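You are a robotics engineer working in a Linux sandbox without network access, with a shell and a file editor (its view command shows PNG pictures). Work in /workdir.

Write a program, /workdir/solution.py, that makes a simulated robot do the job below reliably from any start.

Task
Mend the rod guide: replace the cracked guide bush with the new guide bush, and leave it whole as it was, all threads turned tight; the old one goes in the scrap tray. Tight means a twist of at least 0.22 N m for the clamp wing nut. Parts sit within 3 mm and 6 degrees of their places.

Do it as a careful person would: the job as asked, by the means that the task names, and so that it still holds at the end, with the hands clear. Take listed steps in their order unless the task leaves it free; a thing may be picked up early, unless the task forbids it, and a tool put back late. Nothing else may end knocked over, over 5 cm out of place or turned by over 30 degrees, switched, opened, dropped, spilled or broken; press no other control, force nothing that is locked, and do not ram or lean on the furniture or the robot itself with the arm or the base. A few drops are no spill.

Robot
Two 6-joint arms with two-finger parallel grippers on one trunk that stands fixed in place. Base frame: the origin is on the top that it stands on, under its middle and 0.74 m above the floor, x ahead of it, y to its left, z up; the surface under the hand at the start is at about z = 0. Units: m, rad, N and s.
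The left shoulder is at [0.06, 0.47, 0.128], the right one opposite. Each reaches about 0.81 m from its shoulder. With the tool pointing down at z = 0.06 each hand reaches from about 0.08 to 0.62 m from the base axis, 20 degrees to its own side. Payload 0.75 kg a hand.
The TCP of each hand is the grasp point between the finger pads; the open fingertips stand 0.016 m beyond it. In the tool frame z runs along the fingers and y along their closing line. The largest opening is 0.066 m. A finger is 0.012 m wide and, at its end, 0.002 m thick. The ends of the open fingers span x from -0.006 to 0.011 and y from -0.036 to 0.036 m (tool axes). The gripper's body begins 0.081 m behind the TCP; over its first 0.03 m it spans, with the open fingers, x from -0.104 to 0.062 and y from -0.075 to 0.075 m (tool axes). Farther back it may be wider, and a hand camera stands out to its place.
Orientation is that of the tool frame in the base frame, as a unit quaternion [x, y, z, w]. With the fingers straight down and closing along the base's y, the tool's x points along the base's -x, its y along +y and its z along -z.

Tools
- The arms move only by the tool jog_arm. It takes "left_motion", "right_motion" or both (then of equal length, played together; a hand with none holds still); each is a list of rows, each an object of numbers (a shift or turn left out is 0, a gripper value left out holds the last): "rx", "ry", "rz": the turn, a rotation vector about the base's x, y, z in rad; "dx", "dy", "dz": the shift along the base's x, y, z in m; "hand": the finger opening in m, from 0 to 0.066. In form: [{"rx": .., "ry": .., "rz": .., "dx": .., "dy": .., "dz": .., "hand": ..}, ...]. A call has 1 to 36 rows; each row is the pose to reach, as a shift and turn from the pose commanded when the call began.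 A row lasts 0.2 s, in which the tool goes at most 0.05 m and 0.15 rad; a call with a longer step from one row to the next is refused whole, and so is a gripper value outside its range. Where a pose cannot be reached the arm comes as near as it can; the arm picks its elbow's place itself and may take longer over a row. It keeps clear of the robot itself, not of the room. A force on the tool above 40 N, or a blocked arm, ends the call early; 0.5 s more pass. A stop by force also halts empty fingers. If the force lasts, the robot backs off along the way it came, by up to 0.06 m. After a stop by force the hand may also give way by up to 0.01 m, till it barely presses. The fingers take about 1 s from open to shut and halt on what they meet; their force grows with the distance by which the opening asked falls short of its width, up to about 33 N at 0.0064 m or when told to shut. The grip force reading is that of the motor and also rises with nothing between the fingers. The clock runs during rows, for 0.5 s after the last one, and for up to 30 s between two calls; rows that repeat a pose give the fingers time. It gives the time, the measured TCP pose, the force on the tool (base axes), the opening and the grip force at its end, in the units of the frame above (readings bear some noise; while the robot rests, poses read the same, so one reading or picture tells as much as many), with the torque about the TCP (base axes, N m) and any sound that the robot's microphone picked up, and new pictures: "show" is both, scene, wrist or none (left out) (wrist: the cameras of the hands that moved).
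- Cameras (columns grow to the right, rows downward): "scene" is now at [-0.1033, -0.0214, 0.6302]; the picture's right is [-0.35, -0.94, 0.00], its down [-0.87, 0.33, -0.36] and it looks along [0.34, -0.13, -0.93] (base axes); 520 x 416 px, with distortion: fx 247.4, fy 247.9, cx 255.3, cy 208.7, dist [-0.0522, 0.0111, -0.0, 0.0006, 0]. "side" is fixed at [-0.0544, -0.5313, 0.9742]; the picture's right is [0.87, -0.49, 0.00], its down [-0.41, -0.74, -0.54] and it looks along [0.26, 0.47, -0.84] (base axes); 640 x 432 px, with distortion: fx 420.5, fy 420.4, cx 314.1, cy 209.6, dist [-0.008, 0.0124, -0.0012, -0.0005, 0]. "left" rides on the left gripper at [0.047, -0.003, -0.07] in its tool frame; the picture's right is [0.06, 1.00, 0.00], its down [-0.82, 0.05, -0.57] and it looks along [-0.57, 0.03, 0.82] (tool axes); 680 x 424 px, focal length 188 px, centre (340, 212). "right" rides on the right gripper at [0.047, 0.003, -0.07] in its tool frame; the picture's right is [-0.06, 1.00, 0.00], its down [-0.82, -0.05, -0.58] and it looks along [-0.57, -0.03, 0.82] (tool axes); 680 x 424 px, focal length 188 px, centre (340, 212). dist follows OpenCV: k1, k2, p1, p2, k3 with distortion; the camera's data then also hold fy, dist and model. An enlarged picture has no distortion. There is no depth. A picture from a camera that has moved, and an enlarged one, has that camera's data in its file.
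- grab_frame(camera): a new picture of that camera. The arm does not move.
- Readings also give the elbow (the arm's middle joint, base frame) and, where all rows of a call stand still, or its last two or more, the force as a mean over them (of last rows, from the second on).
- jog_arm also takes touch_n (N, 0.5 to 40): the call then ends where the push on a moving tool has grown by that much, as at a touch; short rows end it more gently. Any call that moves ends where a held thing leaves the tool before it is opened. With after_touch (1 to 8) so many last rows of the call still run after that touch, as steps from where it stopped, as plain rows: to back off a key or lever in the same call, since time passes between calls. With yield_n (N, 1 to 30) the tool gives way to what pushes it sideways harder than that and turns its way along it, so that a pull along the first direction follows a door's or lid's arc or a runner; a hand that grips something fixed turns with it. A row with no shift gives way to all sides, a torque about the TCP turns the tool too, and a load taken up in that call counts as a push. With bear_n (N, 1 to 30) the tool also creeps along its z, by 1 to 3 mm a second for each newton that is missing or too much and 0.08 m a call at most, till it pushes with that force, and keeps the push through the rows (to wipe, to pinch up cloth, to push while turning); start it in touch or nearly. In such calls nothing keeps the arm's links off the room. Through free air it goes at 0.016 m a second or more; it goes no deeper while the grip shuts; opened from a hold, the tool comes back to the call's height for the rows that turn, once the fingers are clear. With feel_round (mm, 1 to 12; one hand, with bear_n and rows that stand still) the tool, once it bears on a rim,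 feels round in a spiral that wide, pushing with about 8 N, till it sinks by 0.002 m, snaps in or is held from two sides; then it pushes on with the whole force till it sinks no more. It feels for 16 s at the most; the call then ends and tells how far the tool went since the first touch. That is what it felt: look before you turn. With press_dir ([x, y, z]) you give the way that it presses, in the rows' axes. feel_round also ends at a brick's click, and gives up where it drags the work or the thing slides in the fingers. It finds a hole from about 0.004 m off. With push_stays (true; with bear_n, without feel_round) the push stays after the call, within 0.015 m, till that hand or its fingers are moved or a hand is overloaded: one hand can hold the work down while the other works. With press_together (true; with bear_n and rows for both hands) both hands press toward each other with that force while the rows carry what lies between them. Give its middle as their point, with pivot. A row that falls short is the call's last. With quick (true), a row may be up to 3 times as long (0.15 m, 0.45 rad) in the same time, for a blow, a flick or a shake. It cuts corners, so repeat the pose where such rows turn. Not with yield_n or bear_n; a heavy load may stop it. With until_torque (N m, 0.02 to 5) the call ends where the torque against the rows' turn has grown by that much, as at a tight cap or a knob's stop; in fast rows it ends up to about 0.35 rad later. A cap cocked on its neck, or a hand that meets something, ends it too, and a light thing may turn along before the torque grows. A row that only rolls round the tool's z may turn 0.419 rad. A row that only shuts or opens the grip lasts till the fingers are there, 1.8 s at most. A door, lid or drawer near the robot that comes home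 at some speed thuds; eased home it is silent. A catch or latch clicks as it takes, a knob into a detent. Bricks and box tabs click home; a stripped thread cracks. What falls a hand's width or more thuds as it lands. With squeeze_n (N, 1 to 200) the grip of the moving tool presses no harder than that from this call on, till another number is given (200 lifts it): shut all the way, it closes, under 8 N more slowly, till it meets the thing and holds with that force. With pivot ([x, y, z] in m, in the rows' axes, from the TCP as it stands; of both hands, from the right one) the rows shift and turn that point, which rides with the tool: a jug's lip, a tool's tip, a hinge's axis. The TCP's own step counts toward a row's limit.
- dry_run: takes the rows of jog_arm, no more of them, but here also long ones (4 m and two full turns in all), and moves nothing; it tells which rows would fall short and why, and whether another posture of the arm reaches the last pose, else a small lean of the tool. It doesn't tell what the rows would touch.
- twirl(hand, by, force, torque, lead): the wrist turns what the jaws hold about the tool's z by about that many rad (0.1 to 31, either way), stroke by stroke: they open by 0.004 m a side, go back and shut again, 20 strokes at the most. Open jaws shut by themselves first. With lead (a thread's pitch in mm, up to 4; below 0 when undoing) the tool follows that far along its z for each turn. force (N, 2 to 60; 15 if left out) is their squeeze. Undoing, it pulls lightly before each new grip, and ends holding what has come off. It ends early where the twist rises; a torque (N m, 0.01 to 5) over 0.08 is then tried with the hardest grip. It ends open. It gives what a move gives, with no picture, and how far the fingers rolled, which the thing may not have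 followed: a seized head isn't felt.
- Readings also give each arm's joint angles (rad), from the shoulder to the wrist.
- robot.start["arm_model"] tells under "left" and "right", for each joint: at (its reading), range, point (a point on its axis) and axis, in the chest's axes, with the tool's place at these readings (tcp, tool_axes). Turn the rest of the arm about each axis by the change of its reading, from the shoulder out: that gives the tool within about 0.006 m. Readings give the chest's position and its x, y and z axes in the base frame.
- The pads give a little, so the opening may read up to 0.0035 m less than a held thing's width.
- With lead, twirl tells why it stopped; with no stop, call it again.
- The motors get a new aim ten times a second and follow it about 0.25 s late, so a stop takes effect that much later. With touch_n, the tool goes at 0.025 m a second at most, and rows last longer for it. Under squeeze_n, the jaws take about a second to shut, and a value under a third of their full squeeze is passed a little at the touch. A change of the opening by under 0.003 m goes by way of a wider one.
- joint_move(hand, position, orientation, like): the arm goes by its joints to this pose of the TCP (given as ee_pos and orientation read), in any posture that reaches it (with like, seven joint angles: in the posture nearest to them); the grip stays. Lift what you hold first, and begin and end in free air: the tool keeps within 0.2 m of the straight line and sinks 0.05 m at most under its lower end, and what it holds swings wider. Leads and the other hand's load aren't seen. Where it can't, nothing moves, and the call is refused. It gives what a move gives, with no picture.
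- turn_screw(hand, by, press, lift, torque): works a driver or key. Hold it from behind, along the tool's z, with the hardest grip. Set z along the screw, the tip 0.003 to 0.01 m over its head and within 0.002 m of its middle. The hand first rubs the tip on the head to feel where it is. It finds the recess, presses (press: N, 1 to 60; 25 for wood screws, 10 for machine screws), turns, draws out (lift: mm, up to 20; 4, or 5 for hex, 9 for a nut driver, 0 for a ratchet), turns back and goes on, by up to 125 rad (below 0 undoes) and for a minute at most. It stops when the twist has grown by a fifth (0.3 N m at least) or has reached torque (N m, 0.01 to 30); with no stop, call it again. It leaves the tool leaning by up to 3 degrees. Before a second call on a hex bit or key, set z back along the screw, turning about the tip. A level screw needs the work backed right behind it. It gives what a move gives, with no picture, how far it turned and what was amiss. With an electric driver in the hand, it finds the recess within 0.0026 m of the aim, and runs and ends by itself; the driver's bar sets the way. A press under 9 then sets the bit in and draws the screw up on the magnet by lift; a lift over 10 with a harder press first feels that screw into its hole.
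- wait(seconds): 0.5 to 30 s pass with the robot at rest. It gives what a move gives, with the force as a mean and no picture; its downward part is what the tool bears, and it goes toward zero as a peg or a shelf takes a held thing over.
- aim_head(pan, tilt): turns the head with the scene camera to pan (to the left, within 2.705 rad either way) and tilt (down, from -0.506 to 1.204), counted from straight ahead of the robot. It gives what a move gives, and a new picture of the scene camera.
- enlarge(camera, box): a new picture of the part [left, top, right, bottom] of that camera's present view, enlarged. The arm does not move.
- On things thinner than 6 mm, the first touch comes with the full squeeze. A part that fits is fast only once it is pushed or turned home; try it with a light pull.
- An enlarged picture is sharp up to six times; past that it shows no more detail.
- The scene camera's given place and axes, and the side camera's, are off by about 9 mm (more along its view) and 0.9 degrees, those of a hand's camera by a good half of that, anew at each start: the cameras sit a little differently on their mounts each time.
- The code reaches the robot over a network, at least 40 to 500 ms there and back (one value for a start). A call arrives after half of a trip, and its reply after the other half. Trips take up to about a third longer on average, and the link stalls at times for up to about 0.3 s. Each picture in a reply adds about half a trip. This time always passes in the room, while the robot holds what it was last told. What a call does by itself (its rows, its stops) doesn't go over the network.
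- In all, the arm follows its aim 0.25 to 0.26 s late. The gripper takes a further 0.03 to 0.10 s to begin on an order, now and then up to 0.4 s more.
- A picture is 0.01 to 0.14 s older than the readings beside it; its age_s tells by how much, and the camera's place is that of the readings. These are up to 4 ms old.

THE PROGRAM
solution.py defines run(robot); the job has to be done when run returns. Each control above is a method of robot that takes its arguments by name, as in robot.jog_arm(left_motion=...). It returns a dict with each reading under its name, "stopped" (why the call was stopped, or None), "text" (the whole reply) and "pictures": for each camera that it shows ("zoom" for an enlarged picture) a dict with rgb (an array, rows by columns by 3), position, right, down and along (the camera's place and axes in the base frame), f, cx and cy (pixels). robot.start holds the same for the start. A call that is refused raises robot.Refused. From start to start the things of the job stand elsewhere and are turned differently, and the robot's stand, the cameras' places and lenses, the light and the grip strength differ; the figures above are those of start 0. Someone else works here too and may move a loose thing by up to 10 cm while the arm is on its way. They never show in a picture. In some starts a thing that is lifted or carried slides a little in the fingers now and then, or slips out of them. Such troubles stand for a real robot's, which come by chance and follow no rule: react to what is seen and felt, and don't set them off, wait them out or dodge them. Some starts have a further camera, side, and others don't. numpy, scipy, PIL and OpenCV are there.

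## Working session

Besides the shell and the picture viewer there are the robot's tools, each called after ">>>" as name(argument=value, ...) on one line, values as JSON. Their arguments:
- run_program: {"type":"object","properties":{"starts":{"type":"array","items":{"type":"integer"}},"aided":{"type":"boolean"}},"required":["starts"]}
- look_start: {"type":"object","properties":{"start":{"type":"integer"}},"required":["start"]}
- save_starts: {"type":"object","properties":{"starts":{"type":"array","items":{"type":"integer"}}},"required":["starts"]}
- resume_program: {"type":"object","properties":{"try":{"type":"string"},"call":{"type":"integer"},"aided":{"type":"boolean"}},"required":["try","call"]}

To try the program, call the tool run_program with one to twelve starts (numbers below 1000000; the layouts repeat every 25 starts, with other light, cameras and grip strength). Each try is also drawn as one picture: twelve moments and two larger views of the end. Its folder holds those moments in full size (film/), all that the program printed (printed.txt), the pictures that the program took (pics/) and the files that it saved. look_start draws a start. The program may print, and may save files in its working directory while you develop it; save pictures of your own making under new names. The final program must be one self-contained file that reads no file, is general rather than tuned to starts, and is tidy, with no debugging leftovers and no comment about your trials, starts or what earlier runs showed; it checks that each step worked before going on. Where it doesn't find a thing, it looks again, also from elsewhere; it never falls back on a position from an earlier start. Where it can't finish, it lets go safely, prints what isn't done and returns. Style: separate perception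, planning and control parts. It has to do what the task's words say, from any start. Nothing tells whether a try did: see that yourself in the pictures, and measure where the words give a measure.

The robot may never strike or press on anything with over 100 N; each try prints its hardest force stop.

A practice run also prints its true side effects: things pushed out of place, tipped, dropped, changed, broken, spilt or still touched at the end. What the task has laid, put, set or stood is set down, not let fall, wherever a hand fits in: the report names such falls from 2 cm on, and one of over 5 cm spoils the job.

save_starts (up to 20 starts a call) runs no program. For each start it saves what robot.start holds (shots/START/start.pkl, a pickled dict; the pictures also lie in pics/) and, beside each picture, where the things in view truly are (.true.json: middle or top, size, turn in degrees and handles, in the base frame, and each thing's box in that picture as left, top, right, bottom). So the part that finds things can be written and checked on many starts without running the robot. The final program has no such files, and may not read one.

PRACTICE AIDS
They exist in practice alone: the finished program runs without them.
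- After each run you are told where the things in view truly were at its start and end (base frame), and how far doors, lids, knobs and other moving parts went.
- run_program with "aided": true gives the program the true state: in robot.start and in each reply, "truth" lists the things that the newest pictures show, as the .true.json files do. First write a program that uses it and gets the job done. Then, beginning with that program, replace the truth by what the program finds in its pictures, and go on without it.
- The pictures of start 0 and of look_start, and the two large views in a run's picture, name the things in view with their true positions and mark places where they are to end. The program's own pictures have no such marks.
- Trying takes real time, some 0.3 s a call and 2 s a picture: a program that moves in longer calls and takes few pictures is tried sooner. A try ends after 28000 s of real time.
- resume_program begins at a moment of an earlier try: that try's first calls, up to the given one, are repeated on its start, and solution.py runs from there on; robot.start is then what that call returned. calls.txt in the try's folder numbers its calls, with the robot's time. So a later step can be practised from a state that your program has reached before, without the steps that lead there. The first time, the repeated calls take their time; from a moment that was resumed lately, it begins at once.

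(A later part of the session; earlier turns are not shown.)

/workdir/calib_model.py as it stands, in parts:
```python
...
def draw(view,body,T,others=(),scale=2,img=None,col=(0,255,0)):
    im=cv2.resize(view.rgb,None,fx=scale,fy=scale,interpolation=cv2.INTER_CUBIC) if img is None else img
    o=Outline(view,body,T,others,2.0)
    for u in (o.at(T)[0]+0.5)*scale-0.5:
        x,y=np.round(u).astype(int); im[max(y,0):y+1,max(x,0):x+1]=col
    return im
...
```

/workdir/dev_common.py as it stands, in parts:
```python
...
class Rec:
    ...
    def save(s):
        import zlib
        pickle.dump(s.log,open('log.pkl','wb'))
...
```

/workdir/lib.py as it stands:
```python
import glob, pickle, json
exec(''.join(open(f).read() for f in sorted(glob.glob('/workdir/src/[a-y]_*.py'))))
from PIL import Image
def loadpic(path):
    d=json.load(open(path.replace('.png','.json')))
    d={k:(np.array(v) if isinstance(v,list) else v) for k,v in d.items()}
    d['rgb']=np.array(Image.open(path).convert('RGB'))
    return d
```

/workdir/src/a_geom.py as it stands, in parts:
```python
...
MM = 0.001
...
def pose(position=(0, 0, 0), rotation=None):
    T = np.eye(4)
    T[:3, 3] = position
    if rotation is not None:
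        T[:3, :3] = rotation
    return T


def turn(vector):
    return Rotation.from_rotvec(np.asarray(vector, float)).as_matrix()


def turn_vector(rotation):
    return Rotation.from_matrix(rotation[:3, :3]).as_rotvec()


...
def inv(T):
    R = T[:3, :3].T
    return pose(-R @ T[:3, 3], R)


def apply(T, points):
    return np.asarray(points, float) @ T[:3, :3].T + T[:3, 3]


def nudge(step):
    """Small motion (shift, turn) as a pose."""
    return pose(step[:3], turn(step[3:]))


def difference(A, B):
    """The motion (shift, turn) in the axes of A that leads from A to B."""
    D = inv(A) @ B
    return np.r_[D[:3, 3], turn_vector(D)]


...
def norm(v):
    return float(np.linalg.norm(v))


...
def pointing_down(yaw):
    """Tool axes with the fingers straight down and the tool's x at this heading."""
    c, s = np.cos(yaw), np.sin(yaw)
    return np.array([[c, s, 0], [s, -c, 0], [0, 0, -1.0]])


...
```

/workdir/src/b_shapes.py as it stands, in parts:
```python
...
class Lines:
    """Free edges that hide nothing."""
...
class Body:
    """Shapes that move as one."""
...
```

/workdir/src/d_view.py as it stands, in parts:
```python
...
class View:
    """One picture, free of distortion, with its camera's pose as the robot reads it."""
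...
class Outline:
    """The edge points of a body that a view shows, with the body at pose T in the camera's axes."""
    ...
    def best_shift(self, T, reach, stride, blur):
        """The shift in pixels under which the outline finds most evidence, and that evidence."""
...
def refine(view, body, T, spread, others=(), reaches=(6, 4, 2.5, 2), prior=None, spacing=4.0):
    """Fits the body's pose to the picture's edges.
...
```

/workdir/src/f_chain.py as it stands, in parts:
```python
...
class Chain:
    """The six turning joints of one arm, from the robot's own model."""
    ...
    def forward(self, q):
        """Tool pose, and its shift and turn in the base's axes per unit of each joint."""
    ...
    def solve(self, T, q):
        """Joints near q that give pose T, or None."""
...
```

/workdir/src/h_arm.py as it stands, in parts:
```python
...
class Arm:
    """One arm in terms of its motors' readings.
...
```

```bash
cd /workdir; for d in $(ls -d runs/* | tail -4 | head -2); do echo $d; head -n -1 $d/printed.txt; done; du -sh runs; df -h . | tail -1
```

```text
runs/006_start10
0 [ 1.6  0.6  1.1 -0.2 -0.3  0.2] [-1.   1.4 -1.   0.3  0.4  0. ] [ 0.1 -1.6 -0.2 -0.4 -0.   0. ] [ 0.8  1.9  0.7  0.7 -0.4 -0.1]
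45 [-2.  -2.5  0.6 -0.6  1.4  0. ] [ 2.8  1.   0.8  0.4 -0.2 -0.6] [ 2.  -0.4  0.2 -0.1  0.1  0.3] [ 0.   0.3 -1.2  0.1  0.1 -0.3]
90 [-1.6 -0.4 -0.2 -0.2  1.2  0.2] [ 1.   1.  -0.9  0.2  0.2 -0.3] [-0.8  0.2  0.2 -0.1  0.   0.1] [-0.4 -0.2  0.1 -0.  -0.2  0.3]
135 [ 0.9 -1.7  0.1  0.   0.9 -0.3] [ 0.  -0.3  1.2 -0.   0.2  0.2] [ 0.7  0.9  0.8  0.  -0.2  0.1] [ 0.1  0.4  0.1 -0.1 -0.1 -0.2]
90 [-1.7 -0.2 -0.8 -0.5 -0.8 -0. ] [-0.   0.7  0.1  0.1 -0.  -0. ] [-0.5 -0.7 -0.4 -0.2  0.2 -0. ] [ 1.1  0.7  1.6  0.1 -0.2  0.1]
0 [ 0.   0.6  0.3 -2.2 -0.8  0.2] [ -0.1   0.7 -10.2  -0.9   0.1  -0.2] [-0.5 -1.  -0.7 -0.5  0.3  0.4] [ 1.2  1.   1.5  0.4 -0.2 -0.2]
-45 [ 1.2 -2.2  0.6 -1.1 -0.7 -0. ] [-0.3  1.7 -1.3  0.1 -0.3 -0.2] [-1.3 -0.6 -0.6 -0.2  0.3  0.4] [ 1.4  0.7  0.6  0.3 -0.3 -0.4]
-90 [-0.9 -2.  -0.4 -1.2 -0.5 -0.2] [-0.2  0.7  0.3  0.1 -0.2  0.3] [-0.3 -1.   0.9 -0.1  0.1 -0.2] [ 0.7  0.4  1.2  0.3 -0.3 -0. ]
-135 [ 0.5 -0.7  0.4 -0.5 -0.6 -0.2] [-0.5 -0.2  0.6 -0.4  0.1  0.4] [ 0.7  1.1 -1.2  0.2 -0.3 -0.5] [-0.5 -0.7  0.3 -0.4  0.2  0. ]
-45 [-1.6 -1.1  2.3 -0.9  2.5  0.3] [ 2.7  3.1 -0.5  0.3  0.3 -0.3] [ 1.6  0.3  0.3  0.1  0.1 -0.2] [-1.4 -1.  -0.2 -0.1  0.1 -0. ]
runs/006_start3
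0 [-0.1  1.2 -0.7 -0.3  0.2  0.1] [ 0.3  0.7 -2.1  0.   0.2 -0. ] [ 0.4 -0.7 -0.3  0.   0.  -0. ] [ 0.3 -1.2 -0.1 -0.2 -0.1 -0. ]
45 [0.3 0.5 1.  0.3 1.3 0.2] [ 4.  -0.6 -0.4  0.1  0.2 -0.4] [ 0.3 -0.3 -1.6 -0.3 -0.2 -0.4] [-0.7 -0.3  1.8  0.1  0.2  0.1]
90 [ 0.2 -1.9  1.7 -0.   1.2 -0.1] [-0.3 -0.1 -0.9 -0.2  0.2  0. ] [-0.  -0.8 -1.  -0.3  0.1  0. ] [-1.4  0.6 -1.1  0.1  0.3  0. ]
135 [ 0.5  1.4 -1.2 -0.2  1.1  0. ] [-0.1  0.3  0.6  0.3  0.3  0. ] [-1.1 -1.2 -0.5 -0.3 -0.2  0.1] [-1.   0.1 -0.1  0.1  0.   0.2]
90 [-0.7 -0.1  0.8 -0.6 -0.9  0.2] [ 1.  -0.4  0.2 -0.3 -0.3  0. ] [0.4 0.4 0.2 0.  0.  0. ] [-0.  -0.1 -0.6  0.   0.   0. ]
0 [-0.2  0.2  0.8 -2.2 -0.8  0.1] [  0.5   0.5 -11.9  -1.1   0.2  -0.5] [ 0.2 -0.   0.8 -0.1 -0.1  0.3] [ 0.6  1.   1.   0.3  0.2 -0.1]
-45 [ 1.4 -2.1  1.  -0.8 -0.9 -0.2] [-0.8  1.3  0.5  0.2 -0.2  0. ] [-1.9 -0.4 -0.7 -0.2  0.1  0.1] [-0.7  0.2 -0.3 -0.   0.1  0. ]
-90 [ 1.8  1.4 -3.  -0.7 -0.8  0.2] [ 0.2 -1.3  0.8 -0.2 -0.1 -0.2] [ 0.5 -0.4  0.7 -0.  -0.2 -0.2] [ 0.1 -0.   0.7  0.1 -0.   0.3]
-135 [ 0.3  0.1  1.4 -0.7 -0.9 -0.1] [ 2.2  2.3  0.5  0.2 -0.3 -0.4] [-0.6  0.5  0.4  0.2  0.   0.2] [ 0.8 -0.5  1.7 -0.2 -0.1  0.1]
-45 [-2.8 -1.5 -0.6 -0.9  2.6  0.2] [ 2.4  2.1  0.4  0.1 -0.3 -0.1] [-0.4  0.4  0.  -0.1 -0.   0.1] [-0.6  0.   0.3  0.3  0.2 -0.1]
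167M	runs
/dev/vda        252G  1.6G   80G   2% /
```

```bash
cd /workdir; cat > ana4.py <<'EOF'
from lib import *
import sys
def load(d,side='right'):
    LOG=pickle.load(open(d+'/log.pkl','rb')); st=LOG[0][2]
    ch=Chain(st,side)
    def E(r): return pose(r[side+'_ee_pos'],Rotation.from_quat(r[side+'_orientation']).as_matrix())
    C=E(st); rows=[]
    for name,k,r in LOG:
        if name=='jog_arm' and side+'_motion' in k:
            qr=np.array(r[side+'_joint angles'])[ch.used]
            w=k[side+'_motion'][-1]
            C=pose(C[:3,3]+[w['dx'],w['dy'],w['dz']],turn([w['rx'],w['ry'],w['rz']])@C[:3,:3])
            q=ch.solve(E(r),qr); qc=ch.solve(C,q)
            rows.append(np.r_[qc,q,qr])
    return np.array(rows)
if __name__=='__main__':
    np.set_printoptions(linewidth=200,suppress=True)
    A=load(sys.argv[1])*1e3
    for i in range(5,len(A)):
        print(i,'dc',np.round(A[i,:6]-A[i-1,:6]).astype(int),'dq',np.round(A[i,6:12]-A[i-1,6:12]).astype(int),'c-q',np.round(A[i,:6]-A[i,6:12]).astype(int),'q6 %.2f'%(A[i,11]/1e3))
EOF
python3 ana4.py runs/006_start3 | tr -s ' '
```

```text
5 dc [ 255 743 -667 7 -82 -259] dq [ 254 728 -629 10 -106 -249] c-q [ 7 18 -38 -1 19 -8] q6 -0.00
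6 dc [ 0 10 -41 -7 32 12] dq [ 0 18 -53 -6 41 -2] c-q [ 6 10 -27 -3 10 6] q6 -0.00
7 dc [ -9 -29 28 -2 -16 2] dq [ -2 -5 13 1 -13 1] c-q [ -1 -14 -12 -6 8 7] q6 -0.00
8 dc [ 9 -4 0 -3 10 1] dq [ 0 -6 4 -3 2 0] c-q [ 8 -13 -16 -6 16 8] q6 -0.00
9 dc [ 1 22 -15 0 2 1] dq [ 1 0 0 -3 3 2] c-q [ 8 9 -30 -2 15 7] q6 -0.00
10 dc [ -13 -23 23 13 -12 -803] dq [ -11 1 -2 26 1 -802] c-q [ 5 -15 -6 -15 2 7] q6 -0.80
11 dc [ 10 -4 10 -24 -9 27] dq [ 0 -1 6 -19 -10 11] c-q [ 15 -18 -2 -19 2 22] q6 -0.79
12 dc [10 -3 4 -4 0 4] dq [11 -1 5 -9 -1 12] c-q [ 13 -20 -3 -14 3 14] q6 -0.78
13 dc [-11 -2 -17 11 6 -20] dq [ -2 -6 -2 9 4 -10] c-q [ 5 -17 -18 -13 5 4] q6 -0.79
14 dc [ -11 44 -25 7 -5 -797] dq [ -14 32 -37 15 14 -798] c-q [ 7 -4 -6 -20 -14 5] q6 -1.59
15 dc [ 19 1 19 -19 -12 22] dq [ 10 4 2 -18 -10 9] c-q [ 16 -7 10 -22 -17 18] q6 -1.58
16 dc [ 0 -20 1 -1 -3 1] dq [ 0 -1 2 -2 1 0] c-q [ 16 -25 10 -21 -21 19] q6 -1.58
17 dc [ 0 -2 0 5 -4 1] dq [ 1 -1 1 7 -5 0] c-q [ 15 -27 9 -23 -19 20] q6 -1.58
18 dc [ 3 -43 57 23 -20 -797] dq [ 7 -25 31 11 3 -779] c-q [ 12 -45 34 -12 -42 2] q6 -2.36
19 dc [ 7 -14 18 -18 -15 22] dq [ 5 -16 19 -10 -17 6] c-q [ 15 -43 33 -19 -40 19] q6 -2.35
20 dc [ 2 21 0 -7 8 3] dq [ 6 -1 5 -12 3 5] c-q [ 11 -21 28 -14 -35 17] q6 -2.35
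21 dc [ -9 2 -14 10 -7 -14] dq [-2 0 -2 6 -4 -4] c-q [ 4 -19 16 -10 -37 8] q6 -2.35
22 dc [ 28 21 -2 -34 17 822] dq [ 17 7 4 -21 -3 807] c-q [ 15 -5 10 -23 -17 23] q6 -1.54
23 dc [-18 -22 5 19 -9 -21] dq [-9 0 2 13 -4 -8] c-q [ 5 -26 14 -16 -22 11] q6 -1.55
24 dc [ 0 -2 4 7 -5 0] dq [-1 0 0 7 -3 -2] c-q [ 6 -28 17 -17 -24 12] q6 -1.55
25 dc [ 9 -1 3 0 -1 12] dq [ 0 -2 6 0 -4 0] c-q [ 15 -28 14 -17 -21 24] q6 -1.55
26 dc [ -17 60 -94 -11 94 1563] dq [ -2 26 -58 -26 65 1570] c-q [ -1 6 -21 -2 8 16] q6 0.02
27 dc [-12 -24 56 27 -54 -24] dq [-11 0 43 24 -54 -1] c-q [ -2 -17 -8 1 8 -6] q6 0.01
28 dc [ -1 -22 -19 4 13 -11] dq [ -1 -23 -6 2 10 -15] c-q [ -2 -17 -21 3 10 -1] q6 -0.00
29 dc [ 0 -1 16 1 -10 17] dq [-3 1 -2 7 -4 4] c-q [ 1 -18 -4 -2 3 12] q6 0.00
30 dc [ 0 50 -63 -14 31 787] dq [ 2 27 -46 -23 29 791] c-q [ -1 5 -21 7 5 8] q6 0.79
31 dc [ -4 0 18 24 -16 -21] dq [ 0 1 0 17 -12 -6] c-q [-5 4 -3 15 1 -7] q6 0.79
32 dc [ -3 -20 2 2 8 -3] dq [ 0 -1 5 2 4 -2] c-q [ -8 -14 -6 15 5 -8] q6 0.79
33 dc [ -3 1 -15 1 -6 -1] dq [-3 1 -3 2 -1 -1] c-q [ -9 -15 -19 14 0 -8] q6 0.78
34 dc [ -8 -25 47 -18 -15 792] dq [ -8 -7 14 -19 -2 777] c-q [ -9 -33 15 15 -12 6] q6 1.56
35 dc [ -5 -13 12 18 -5 -16] dq [ -5 -16 13 15 0 -1] c-q [ -8 -30 13 18 -17 -9] q6 1.56
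36 dc [ 0 22 -15 3 -5 -3] dq [ 1 0 0 -1 -4 1] c-q [ -9 -9 -1 22 -18 -13] q6 1.56
37 dc [ 0 2 0 4 0 -4] dq [-1 0 0 4 -1 -9] c-q [ -8 -7 -2 22 -17 -8] q6 1.55
38 dc [ 25 8 5 -31 -17 822] dq [ 14 17 -14 -20 5 808] c-q [ 3 -16 17 10 -40 6] q6 2.36
39 dc [-17 -24 14 20 -13 -24] dq [ -9 2 -1 16 -13 -6] c-q [ -5 -42 32 15 -40 -12] q6 2.35
40 dc [10 -7 12 3 0 -6] dq [ 2 -8 13 5 -2 -7] c-q [ 3 -41 31 13 -37 -10] q6 2.35
41 dc [ -9 20 -14 -7 5 14] dq [-1 2 -7 -5 11 1] c-q [ -5 -23 24 11 -43 3] q6 2.35
42 dc [ 6 4 -37 41 78 -1587] dq [ 2 -5 4 40 31 -1575] c-q [ 0 -13 -17 12 4 -9] q6 0.77
43 dc [ 11 -15 22 -42 -39 28] dq [ 10 -7 7 -42 -35 19] c-q [ 1 -21 -2 12 0 0] q6 0.79
44 dc [ 1 -8 14 10 -3 -13] dq [ 3 -6 11 4 0 -2] c-q [ -1 -24 2 18 -3 -11] q6 0.79
45 dc [-9 -2 4 1 -3 12] dq [-2 -6 9 6 -8 1] c-q [ -7 -20 -3 13 2 0] q6 0.79
```

```bash
cd /workdir; cat > ana5.py <<'EOF'
from lib import *
import sys
from scipy.optimize import least_squares
np.set_printoptions(linewidth=200,suppress=True)
def seq(d,side):
    LOG=pickle.load(open(d+'/log.pkl','rb'))
    st=LOG[0][2] if LOG[0][0]=='start' else pickle.load(open('shots/0/start.pkl','rb'))
    ch=Chain(st,side)
    def E(r): return pose(r[side+'_ee_pos'],Rotation.from_quat(r[side+'_orientation']).as_matrix())
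    out=[]
    for name,k,r in LOG:
        if name=='jog_arm' and side+'_motion' in k:
            out.append((k[side+'_motion'][-1],ch.solve(E(r),np.array(r[side+'_joint angles'])[ch.used])))
    return ch,E(st),out,st
def cq(ch,E0,out,x):
    C=pose(E0[:3,3]+x[:3],turn(x[3:6])@E0[:3,:3]); rows=[]
    for w,q in out:
        C=pose(C[:3,3]+[w['dx'],w['dy'],w['dz']],turn([w['rx'],w['ry'],w['rz']])@C[:3,:3])
        T,J=ch.forward(q)
        rows.append(np.linalg.solve(J,np.r_[C[:3,3]-T[:3,3],turn_vector(C@inv(T))]))
    return np.array(rows)
for d in ['runs/006_start3','runs/006_start4','runs/006_start5','runs/006_start10']:
    ch,E0,out,st=seq(d,'right')
    Q=np.array([q for w,q in out])
    def res(x):
        L=cq(ch,E0,out,x)[5:]
        return np.r_[((L-L.mean(0))/Arm.PLAY).ravel()]
    s=least_squares(lambda x:res(np.r_[0,0,0,x,0]),np.zeros(2))
    x=np.r_[0,0,0,s.x,0]
    L=cq(ch,E0,out,x)*1e3
    print(d,'init tilt',np.round(s.x*1e3,1),'read tilt',np.round(turn_vector(E0[:3,:3]@pointing_down(np.pi).T)*1e3,1),E0[:3,3],np.round(Q[10],2))
    print('  first',np.round(L[:5].mean(0)),np.round(Q[0],2),' mean',np.round(L[5:].mean(0),1))
    dq=np.diff(Q,axis=0)[5:]*1e3; Lc=L[6:]-L[5:].mean(0)
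    for j in range(6):
        p=Lc[dq[:,j]>3,j]; m=Lc[dq[:,j]<-3,j]
        print('   j',j+1,'up %.1f+-%.1f (%d) down %.1f+-%.1f (%d) half %.1f  range %.1f %.1f'%(p.mean(),p.std(),len(p),m.mean(),m.std(),len(m),(p.mean()-m.mean())/2,Lc[:,j].min(),Lc[:,j].max()))
EOF
python3 ana5.py
```

```text
runs/006_start3 init tilt [  0.4 -19.6] read tilt [-2. 20. -2.] [ 0.3945 -0.4689  0.2036] [ 1.18  0.46  1.23  0.02  1.46 -0.8 ]
  first [  9.  -9.  10.  -2. -22.   7.] [ 0.94 -0.28  1.9  -0.    1.53  0.24]  mean [  2.8 -21.4   8.6  -0.7 -18.7   4.3]
   j 1 up 4.3+-1.2 (8) down -3.7+-1.1 (7) half 4.0  range -6.4 6.1
   j 2 up 15.5+-1.5 (7) down -9.8+-2.9 (13) half 12.7  range -13.4 18.0
   j 3 up 5.4+-4.0 (18) down -8.4+-4.3 (8) half 6.9  range -15.9 11.5
   j 4 up 1.4+-2.2 (18) down -2.2+-1.9 (14) half 1.8  range -5.9 5.4
   j 5 up 0.4+-2.7 (11) down -1.5+-2.3 (17) half 1.0  range -6.9 5.4
   j 6 up 7.5+-3.5 (12) down -6.2+-2.3 (12) half 6.8  range -10.2 12.7
runs/006_start4 init tilt [  9.7 -18.5] read tilt [-10.  20.   2.] [ 0.383  -0.3309  0.2592] [ 1.28  0.36  1.38  0.02  1.41 -0.8 ]
  first [  0.  -9.  14.   0. -23.  -3.] [ 0.94 -0.3   1.9   0.01  1.53  0.24]  mean [ -2.1 -19.3   9.3   0.1 -19.8  -1.2]
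   j 1 up 6.7+-0.9 (7) down -3.2+-1.0 (9) half 5.0  range -7.0 8.8
   j 2 up 15.3+-2.2 (6) down -7.4+-2.6 (14) half 11.3  range -12.5 19.7
   j 3 up 3.5+-5.5 (15) down -8.1+-5.4 (9) half 5.8  range -16.2 11.0
   j 4 up 0.9+-1.3 (11) down -0.7+-2.3 (15) half 0.8  range -6.3 4.7
   j 5 up 0.6+-3.3 (15) down -1.3+-3.4 (18) half 1.0  range -6.7 6.0
   j 6 up 5.6+-2.2 (15) down -4.8+-2.5 (15) half 5.2  range -8.5 10.0
runs/006_start5 init tilt [  7.  -19.8] read tilt [-8. 20.  4.] [ 0.3935 -0.3413  0.2691] [ 1.01  0.38  1.35  0.02  1.41 -0.8 ]
  first [  1.  -9.  14.   0. -23.   0.] [ 0.94 -0.3   1.9   0.01  1.53  0.25]  mean [ -1.  -18.    7.4   0.8 -20.2  -1.9]
   j 1 up 4.9+-1.4 (9) down -4.2+-1.1 (9) half 4.5  range -6.9 6.8
   j 2 up 14.8+-1.7 (6) down -8.3+-2.1 (11) half 11.6  range -10.7 17.5
   j 3 up 4.1+-3.7 (17) down -8.6+-2.5 (9) half 6.3  range -14.0 10.2
   j 4 up 1.9+-1.8 (16) down -1.3+-2.0 (15) half 1.6  range -5.2 4.3
   j 5 up -0.9+-2.3 (13) down -0.1+-2.8 (14) half -0.4  range -8.0 6.9
   j 6 up 5.2+-3.1 (17) down -5.4+-2.7 (17) half 5.3  range -11.1 9.7
runs/006_start10 init tilt [  1.3 -18.2] read tilt [ 0. 20.  0.] [ 0.3943 -0.4718  0.2018] [ 1.21  0.37  1.37  0.02  1.42 -0.8 ]
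  first [  5.  -3.   3.  -3. -20.   7.] [ 0.95 -0.29  1.9  -0.01  1.54  0.24]  mean [  3.2 -23.2  10.9   0.5 -20.5   2.3]
   j 1 up 5.7+-1.3 (9) down -5.7+-0.9 (10) half 5.7  range -7.2 9.0
   j 2 up 16.3+-1.8 (4) down -5.6+-4.2 (10) half 10.9  range -9.3 19.0
   j 3 up 5.6+-2.6 (16) down -9.1+-2.0 (11) half 7.3  range -13.2 10.8
   j 4 up 1.9+-1.8 (14) down -1.7+-2.2 (19) half 1.8  range -5.8 5.5
   j 5 up 0.1+-2.0 (15) down -0.0+-2.6 (17) half 0.1  range -5.5 5.7
   j 6 up 5.3+-2.4 (16) down -5.8+-3.7 (12) half 5.6  range -10.8 10.5
```

```bash
cd /workdir; python3 - <<'EOF'
src=open('ana5.py').read().split("for d in [")[0]
exec(src)
D=[seq(d,'right') for d in ['runs/006_start3','runs/006_start4','runs/006_start5','runs/006_start10']]
def feats(ch,q):
    T=np.eye(4);P=[]
    for a,p,R in zip(ch.axes,ch.points,turn(ch.axes*(q-ch.at)[:,None])):
        P.append(apply(T,p)); T=T@pose(p-R@p,R)
    r=lambda p:norm((p-P[0])[:2])*np.sign((p-P[0])[:2]@(P[4]-P[0])[:2])
    return r(P[2]),r(P[4])
def res(x):
    out=[]
    for i,(ch,E0,o,st) in enumerate(D):
        xx=np.r_[x[3+3*i:6+3*i],turn_vector(pointing_down(np.pi)@E0[:3,:3].T)]
        L=cq(ch,E0,o,xx); F=np.array([feats(ch,q) for w,q in o]); F0=feats(ch,np.array(st['right_joint angles'])[ch.used])
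        sag=lambda F:np.c_[0*F[:,0],-(x[0]*F[:,0]+x[1]*F[:,1]),-x[2]*(F[:,1]-F[:,0]),0*F[:,0],0*F[:,0],0*F[:,0]]
        L0=np.linalg.solve(ch.forward(np.array(st['right_joint angles'])[ch.used])[1],xx)
        out+=[((L-sag(F))/[5,12,8,2,2,6]*1e3).ravel(),3*(L0-sag(np.array([F0]))[0])/[5,12,8,2,2,6]*1e3]
    return np.concatenate(out)
s=least_squares(res,np.zeros(15)); print(s.x[:3],np.round(s.x[3:].reshape(-1,3)*1e3,1), np.sqrt((s.fun**2).mean()))
for ch,E0,o,st in D: print(feats(ch,o[0][1]),feats(ch,o[10][1]))
EOF
cat > calib_finger.py <<'EOF'
from bundle import *
F0=dict(ax=-6,az=16,ay=0,bx=6,bz=16,by=0,cx=-12,cy=0,dy=2,ex=16,ey=12)
def finger(p,w):
    g=type('o',(),{k:v*MM for k,v in p.items()})
    seg=[];sol=[]
    for s in (-1,1):
        P=lambda x,y,z:(x,s*(w/2+y),z)
        A,B,C,D,E=P(g.ax,g.ay,g.az),P(g.bx,g.by,g.bz),P(g.cx,g.cy,-0.040),P(g.bx,g.dy,g.bz),P(g.ex,g.ey,-0.008)
        sh=lambda a,b,t0,t1:(np.array(a)+t0*(np.array(b)-a),np.array(a)+t1*(np.array(b)-a))
        seg+=[sh(A,B,.1,.9),sh(A,C,.03,1),sh(D,E,.05,1)]
    return Body(Lines(seg))
def pics(d):
    LOG=pickle.load(open(d+'/log.pkl','rb')); last=None; out=[]
    for name,k,r in LOG[1:]:
        if 'left_ee_pos' in r: last=r
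        for c,p in r.get('pictures',{}).items():
            side=k.get('camera',c)
            if side in('left','right'): out.append((side,c,last,p))
    return out
def E_(r,side): return pose(r[side+'_ee_pos'],Rotation.from_quat(r[side+'_orientation']).as_matrix())
if __name__=='__main__':
    np.set_printoptions(linewidth=200,suppress=True)
    for side in ('left','right'):
        L=[difference(np.eye(4),inv(E_(r,side))@View(p).read) for d in glob.glob('runs/006*') for s,c,r,p in pics(d) if s==side]
        print(side,np.round(np.mean(L,0),4),np.round(np.std(L,0),4))
        M=nudge(np.mean(L,0)); print(np.round(M,4))
    ims=[]
    for side,c,r,p in pics('runs/006_start4')[6:10]:
        v=View(p); T=inv(v.read)@E_(r,side); w=r[side+'_width']; b=finger(F0,w); print(w)
        o=Outline(v,b,T,(),3); sh,e=o.best_shift(T,int(v.f/10),1,5); 
        T=pose(np.r_[sh/v.f*0.09,0])@T
        f=refine(v,b,T,[.004]*3+[.005]*3,reaches=(10,6,4,2))
        ims.append(draw(v,b,f.T,scale=1)); print(f.share)
    Image.fromarray(np.vstack([np.hstack(ims[:2]),np.hstack(ims[2:])])).save('tmp/a.png')
EOF
python3 calib_finger.py
```

```text
[0.05548879 0.03252619 0.02476503] [[ 1.  -0.6  6.3]
 [-0.4 -0.2  7.1]
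 [-0.2 -0.6  7.1]
 [ 1.5  0.1  6.5]] 1.2166652618803964
(np.float64(-0.026132288196640596), np.float64(0.27354649054841507)) (np.float64(0.18593113932957928), np.float64(0.4839916856273708))
(np.float64(-0.031367843197556096), np.float64(0.2684635859825961)) (np.float64(0.16242743570867005), np.float64(0.4580571942644892))
(np.float64(-0.03126157781871838), np.float64(0.26849497356076724)) (np.float64(0.16618290771570596), np.float64(0.46221223904504366))
(np.float64(-0.027349744302250994), np.float64(0.2723084163325306)) (np.float64(0.16292758346110497), np.float64(0.4587087577342561))
left [ 0.0473 -0.003  -0.0709 -0.4899 -0.461   1.4598] [0.0004 0.0007 0.0001 0.0011 0.0007 0.0011]
[[ 0.0597 -0.817  -0.5736  0.0473]
 [ 0.9982  0.0487  0.0345 -0.003 ]
 [-0.0003 -0.5746  0.8184 -0.0709]
 [ 0.      0.      0.      1.    ]]
right [ 0.0472  0.0028 -0.0698 -0.4689 -0.4979  1.5743] [0.0004 0.0003 0.0001 0.0009 0.0008 0.0008]
[[-0.0596 -0.8167 -0.5739  0.0472]
 [ 0.9982 -0.0487 -0.0344  0.0028]
 [ 0.0001 -0.5749  0.8182 -0.0698]
 [ 0.      0.      0.      1.    ]]
0.066
0.3137254901960784
0.066
0.23076923076923078
0.0398
0.6224489795918368
0.0398
0.4098939929328622
```

View /workdir/tmp/a.png

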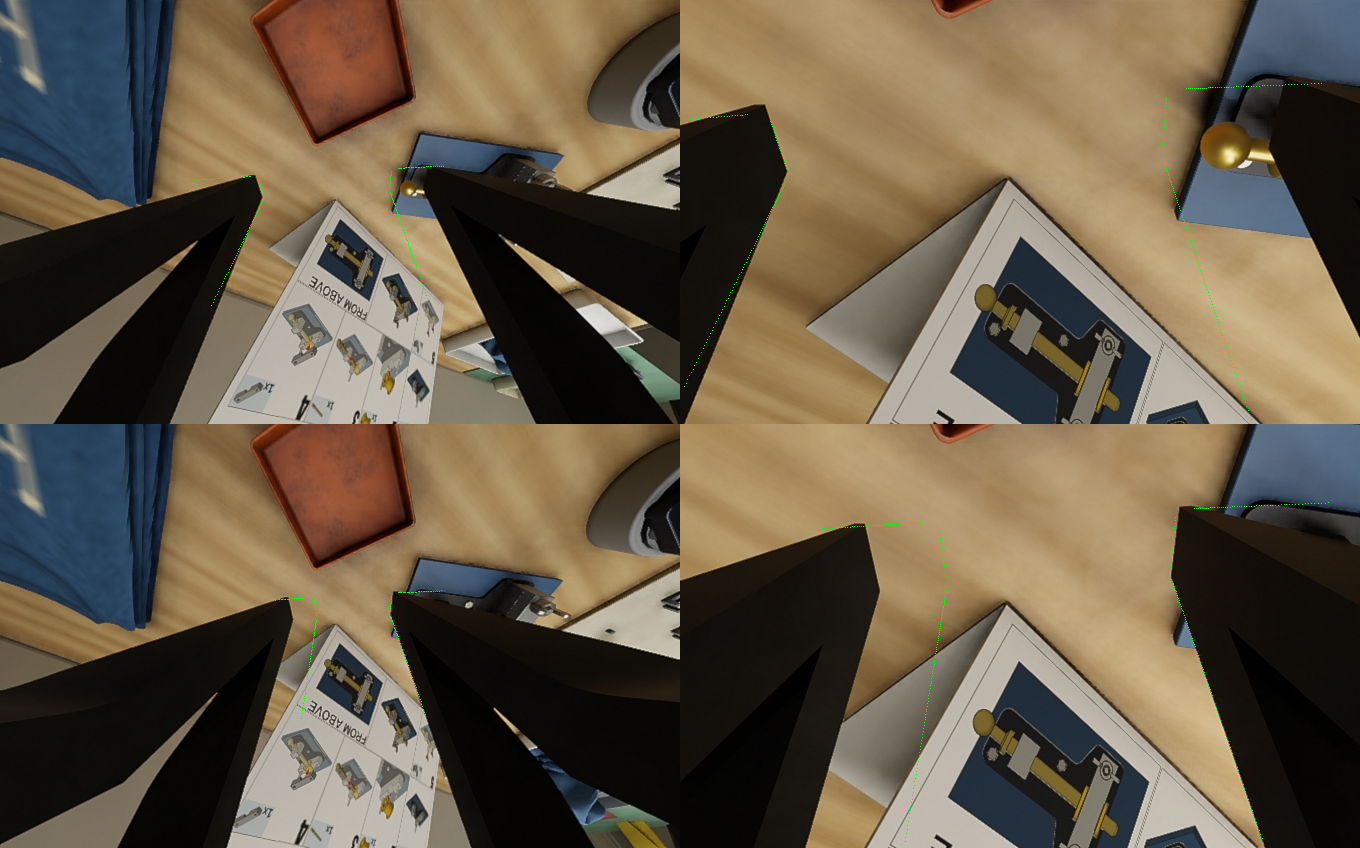

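```bash
cd /workdir && ls && wc -l src/* && cat src/a_geom.py src/b_shapes.py
```

```text
ana.py
ana2.py
ana3.py
ana4.py
ana5.py
build.py
bundle.py
calib_finger.py
calib_model.py
dev1.py
dev_common.py
errmodel.py
lib.py
mont.py
pics
runs
shots
solution.py
src
start0
tmp
   81 src/a_geom.py
  160 src/b_shapes.py
  168 src/d_view.py
   45 src/f_chain.py
   95 src/h_arm.py
  549 total
import cv2
import numpy as np
from scipy.spatial.transform import Rotation

MM = 0.001
DEG = np.pi / 180
X, Y, Z = np.eye(3)


# ----------------------------------------------------------------------------
# Geometry: poses are 4 x 4 matrices
# ----------------------------------------------------------------------------

def pose(position=(0, 0, 0), rotation=None):
    T = np.eye(4)
    T[:3, 3] = position
    if rotation is not None:
        T[:3, :3] = rotation
    return T


def turn(vector):
    return Rotation.from_rotvec(np.asarray(vector, float)).as_matrix()


def turn_vector(rotation):
    return Rotation.from_matrix(rotation[:3, :3]).as_rotvec()


def flat_pose(x, y, z=0.0, yaw=0.0):
    return pose((x, y, z), turn(Z * yaw))


def inv(T):
    R = T[:3, :3].T
    return pose(-R @ T[:3, 3], R)


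def apply(T, points):
    return np.asarray(points, float) @ T[:3, :3].T + T[:3, 3]


def nudge(step):
    """Small motion (shift, turn) as a pose."""
    return pose(step[:3], turn(step[3:]))


def difference(A, B):
    """The motion (shift, turn) in the axes of A that leads from A to B."""
    D = inv(A) @ B
    return np.r_[D[:3, 3], turn_vector(D)]


def unit(v):
    v = np.asarray(v, float)
    return v / np.maximum(np.linalg.norm(v, axis=-1, keepdims=True), 1e-12)


def norm(v):
    return float(np.linalg.norm(v))


def wrap(angle, period=2 * np.pi):
    return (angle + period / 2) % period - period / 2


def heading(vector):
    return float(np.arctan2(vector[1], vector[0]))


def pointing_down(yaw):
    """Tool axes with the fingers straight down and the tool's x at this heading."""
    c, s = np.cos(yaw), np.sin(yaw)
    return np.array([[c, s, 0], [s, -c, 0], [0, 0, -1.0]])


def between(a, b):
    """The least rotation that takes direction a to direction b."""
    axis = np.cross(unit(a), unit(b))
    return turn(unit(axis) * np.arctan2(norm(axis), unit(a) @ unit(b)))


# ----------------------------------------------------------------------------
# Shapes: each gives its edges as seen from an eye, and tells what it hides
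# ----------------------------------------------------------------------------

SKIN = 0.35 * MM


def line_points(a, b, step):
    a, b = np.asarray(a, float), np.asarray(b, float)
    n = max(1, int(round(norm(b - a) / step)))
    t = (np.arange(n) + 0.5)[:, None] / n
    return a + t * (b - a), np.tile(unit(b - a), (n, 1))


def ring_points(centre, axis, radius, step):
    u = unit(np.cross(axis, X if abs(axis[0]) < 0.9 else Y))
    v = np.cross(axis, u)
    n = max(10, int(2 * np.pi * radius / step))
    a = (np.arange(n) + 0.5)[:, None] * 2 * np.pi / n
    return centre + radius * (np.cos(a) * u + np.sin(a) * v), np.cos(a) * v - np.sin(a) * u


def joined(pieces):
    pieces = list(pieces)
    if not pieces:
        return np.zeros((0, 3)), np.zeros((0, 3))
    return np.vstack([p for p, _ in pieces]), np.vstack([t for _, t in pieces])


class Lines:
    """Free edges that hide nothing."""

    def __init__(self, segments):
        self.segments = [(np.asarray(a, float), np.asarray(b, float)) for a, b in segments]

    def edges(self, eye, step):
        return joined(line_points(a, b, step) for a, b in self.segments)

    def hides(self, eye, points):
        return np.zeros(len(points), bool)


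class Prism(Lines):
    """A convex outline, drawn out along a vector."""

    def __init__(self, outline, along, ribs=True, drawn=True):
        low = np.asarray(outline, float)
        along = np.asarray(along, float)
        high = low + along
        following = np.roll(low, -1, axis=0)
        segments = list(zip(low, following)) + list(zip(high, following + along))
        super().__init__((segments + (list(zip(low, high)) if ribs else [])) if drawn else [])
        normals = np.vstack([unit(np.cross(following - low, along)), unit(along), unit(along)])
        anchors = np.vstack([low, low[0], high[0]])
        middle = low.mean(0) + along / 2
        self.normals = normals * np.sign(((anchors - middle) * normals).sum(1))[:, None]
        self.offsets = (self.normals * anchors).sum(1) - SKIN

    def hides(self, eye, points):
        slope = (points - eye) @ self.normals.T
        slope = np.where(np.abs(slope) < 1e-12, 1e-12, slope)
        t = (self.offsets - self.normals @ eye) / slope
        enter = np.where(slope < 0, t, 0).max(1)
        leave = np.where(slope > 0, t, 1).min(1)
        return np.maximum(enter, 0) < np.minimum(leave, 1)


def box(x, y, z, drawn=True):
    corners = [(x[0], y[0], z[0]), (x[1], y[0], z[0]), (x[1], y[1], z[0]), (x[0], y[1], z[0])]
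    return Prism(corners, (0, 0, z[1] - z[0]), drawn=drawn)


class Cylinder:
    def __init__(self, a, b, radius, rims=(True, True), sides=True):
        self.a, self.b = np.asarray(a, float), np.asarray(b, float)
        self.radius, self.rims, self.sides = radius, rims, sides
        self.axis, self.length = unit(self.b - self.a), norm(self.b - self.a)

    def edges(self, eye, step):
        pieces = [ring_points(c, self.axis, self.radius, step)
                  for c, shown in zip((self.a, self.b), self.rims) if shown]
        out = eye - self.a - self.axis * ((eye - self.a) @ self.axis)
        if self.sides and norm(out) > 1.5 * self.radius:
            c = self.radius / norm(out)
            for side in (-1, 1):
                n = c * unit(out) + side * np.sqrt(1 - c * c) * np.cross(self.axis, unit(out))
                pieces.append(line_points(self.a + self.radius * n, self.b + self.radius * n, step))
        return joined(pieces)

    def hides(self, eye, points):
        o, d = eye - self.a, points - eye
        oa, da = o @ self.axis, d @ self.axis
        op, dp = o - oa * self.axis, d - da[:, None] * self.axis
        A, B = (dp * dp).sum(1) + 1e-15, dp @ op
        root = B * B - A * (op @ op - (self.radius - SKIN) ** 2)
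        half = np.sqrt(np.maximum(root, 0))
        da = np.where(np.abs(da) < 1e-12, 1e-12, da)
        t0, t1 = (SKIN - oa) / da, (self.length - SKIN - oa) / da
        enter = np.maximum(np.maximum((-B - half) / A, np.minimum(t0, t1)), 0)
        leave = np.minimum(np.minimum((-B + half) / A, np.maximum(t0, t1)), 1)
        return (root > 0) & (enter < leave)


class Ring(Lines):
    """A circular edge that hides nothing."""

    def __init__(self, centre, axis, radius):
        self.centre, self.axis, self.radius = np.asarray(centre, float), axis, radius

    def edges(self, eye, step):
        return ring_points(self.centre, self.axis, self.radius, step)


class Ball:
    def __init__(self, centre, radius):
        self.centre, self.radius = np.asarray(centre, float), radius

    def edges(self, eye, step):
        c = min(self.radius / norm(eye - self.centre), 0.99)
        axis = unit(eye - self.centre)
        return ring_points(self.centre + axis * c * self.radius, axis, self.radius * np.sqrt(1 - c * c), step)

    def hides(self, eye, points):
        d = points - eye
        t = np.clip(d @ (self.centre - eye) / (d * d).sum(1), 0, 1)
        return np.linalg.norm(eye + t[:, None] * d - self.centre, axis=1) < self.radius - SKIN


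class Body:
    """Shapes that move as one."""

    def __init__(self, *shapes):
        self.shapes = shapes

    def edges(self, eye, step):
        return joined(s.edges(eye, step) for s in self.shapes)

    def hides(self, eye, points):
        hidden = np.zeros(len(points), bool)
        for s in self.shapes:
            hidden |= s.hides(eye, points)
        return hidden


class Placed:
    """A body at a pose, itself usable as a shape."""

    def __init__(self, body, T, drawn=True):
        self.body, self.T, self.back, self.drawn = body, T, inv(T), drawn

    def edges(self, eye, step):
        if not self.drawn:
            return joined([])
        points, tangents = self.body.edges(apply(self.back, eye), step)
        return apply(self.T, points), tangents @ self.T[:3, :3].T

    def hides(self, eye, points):
        return self.body.hides(apply(self.back, eye), apply(self.back, points))
```

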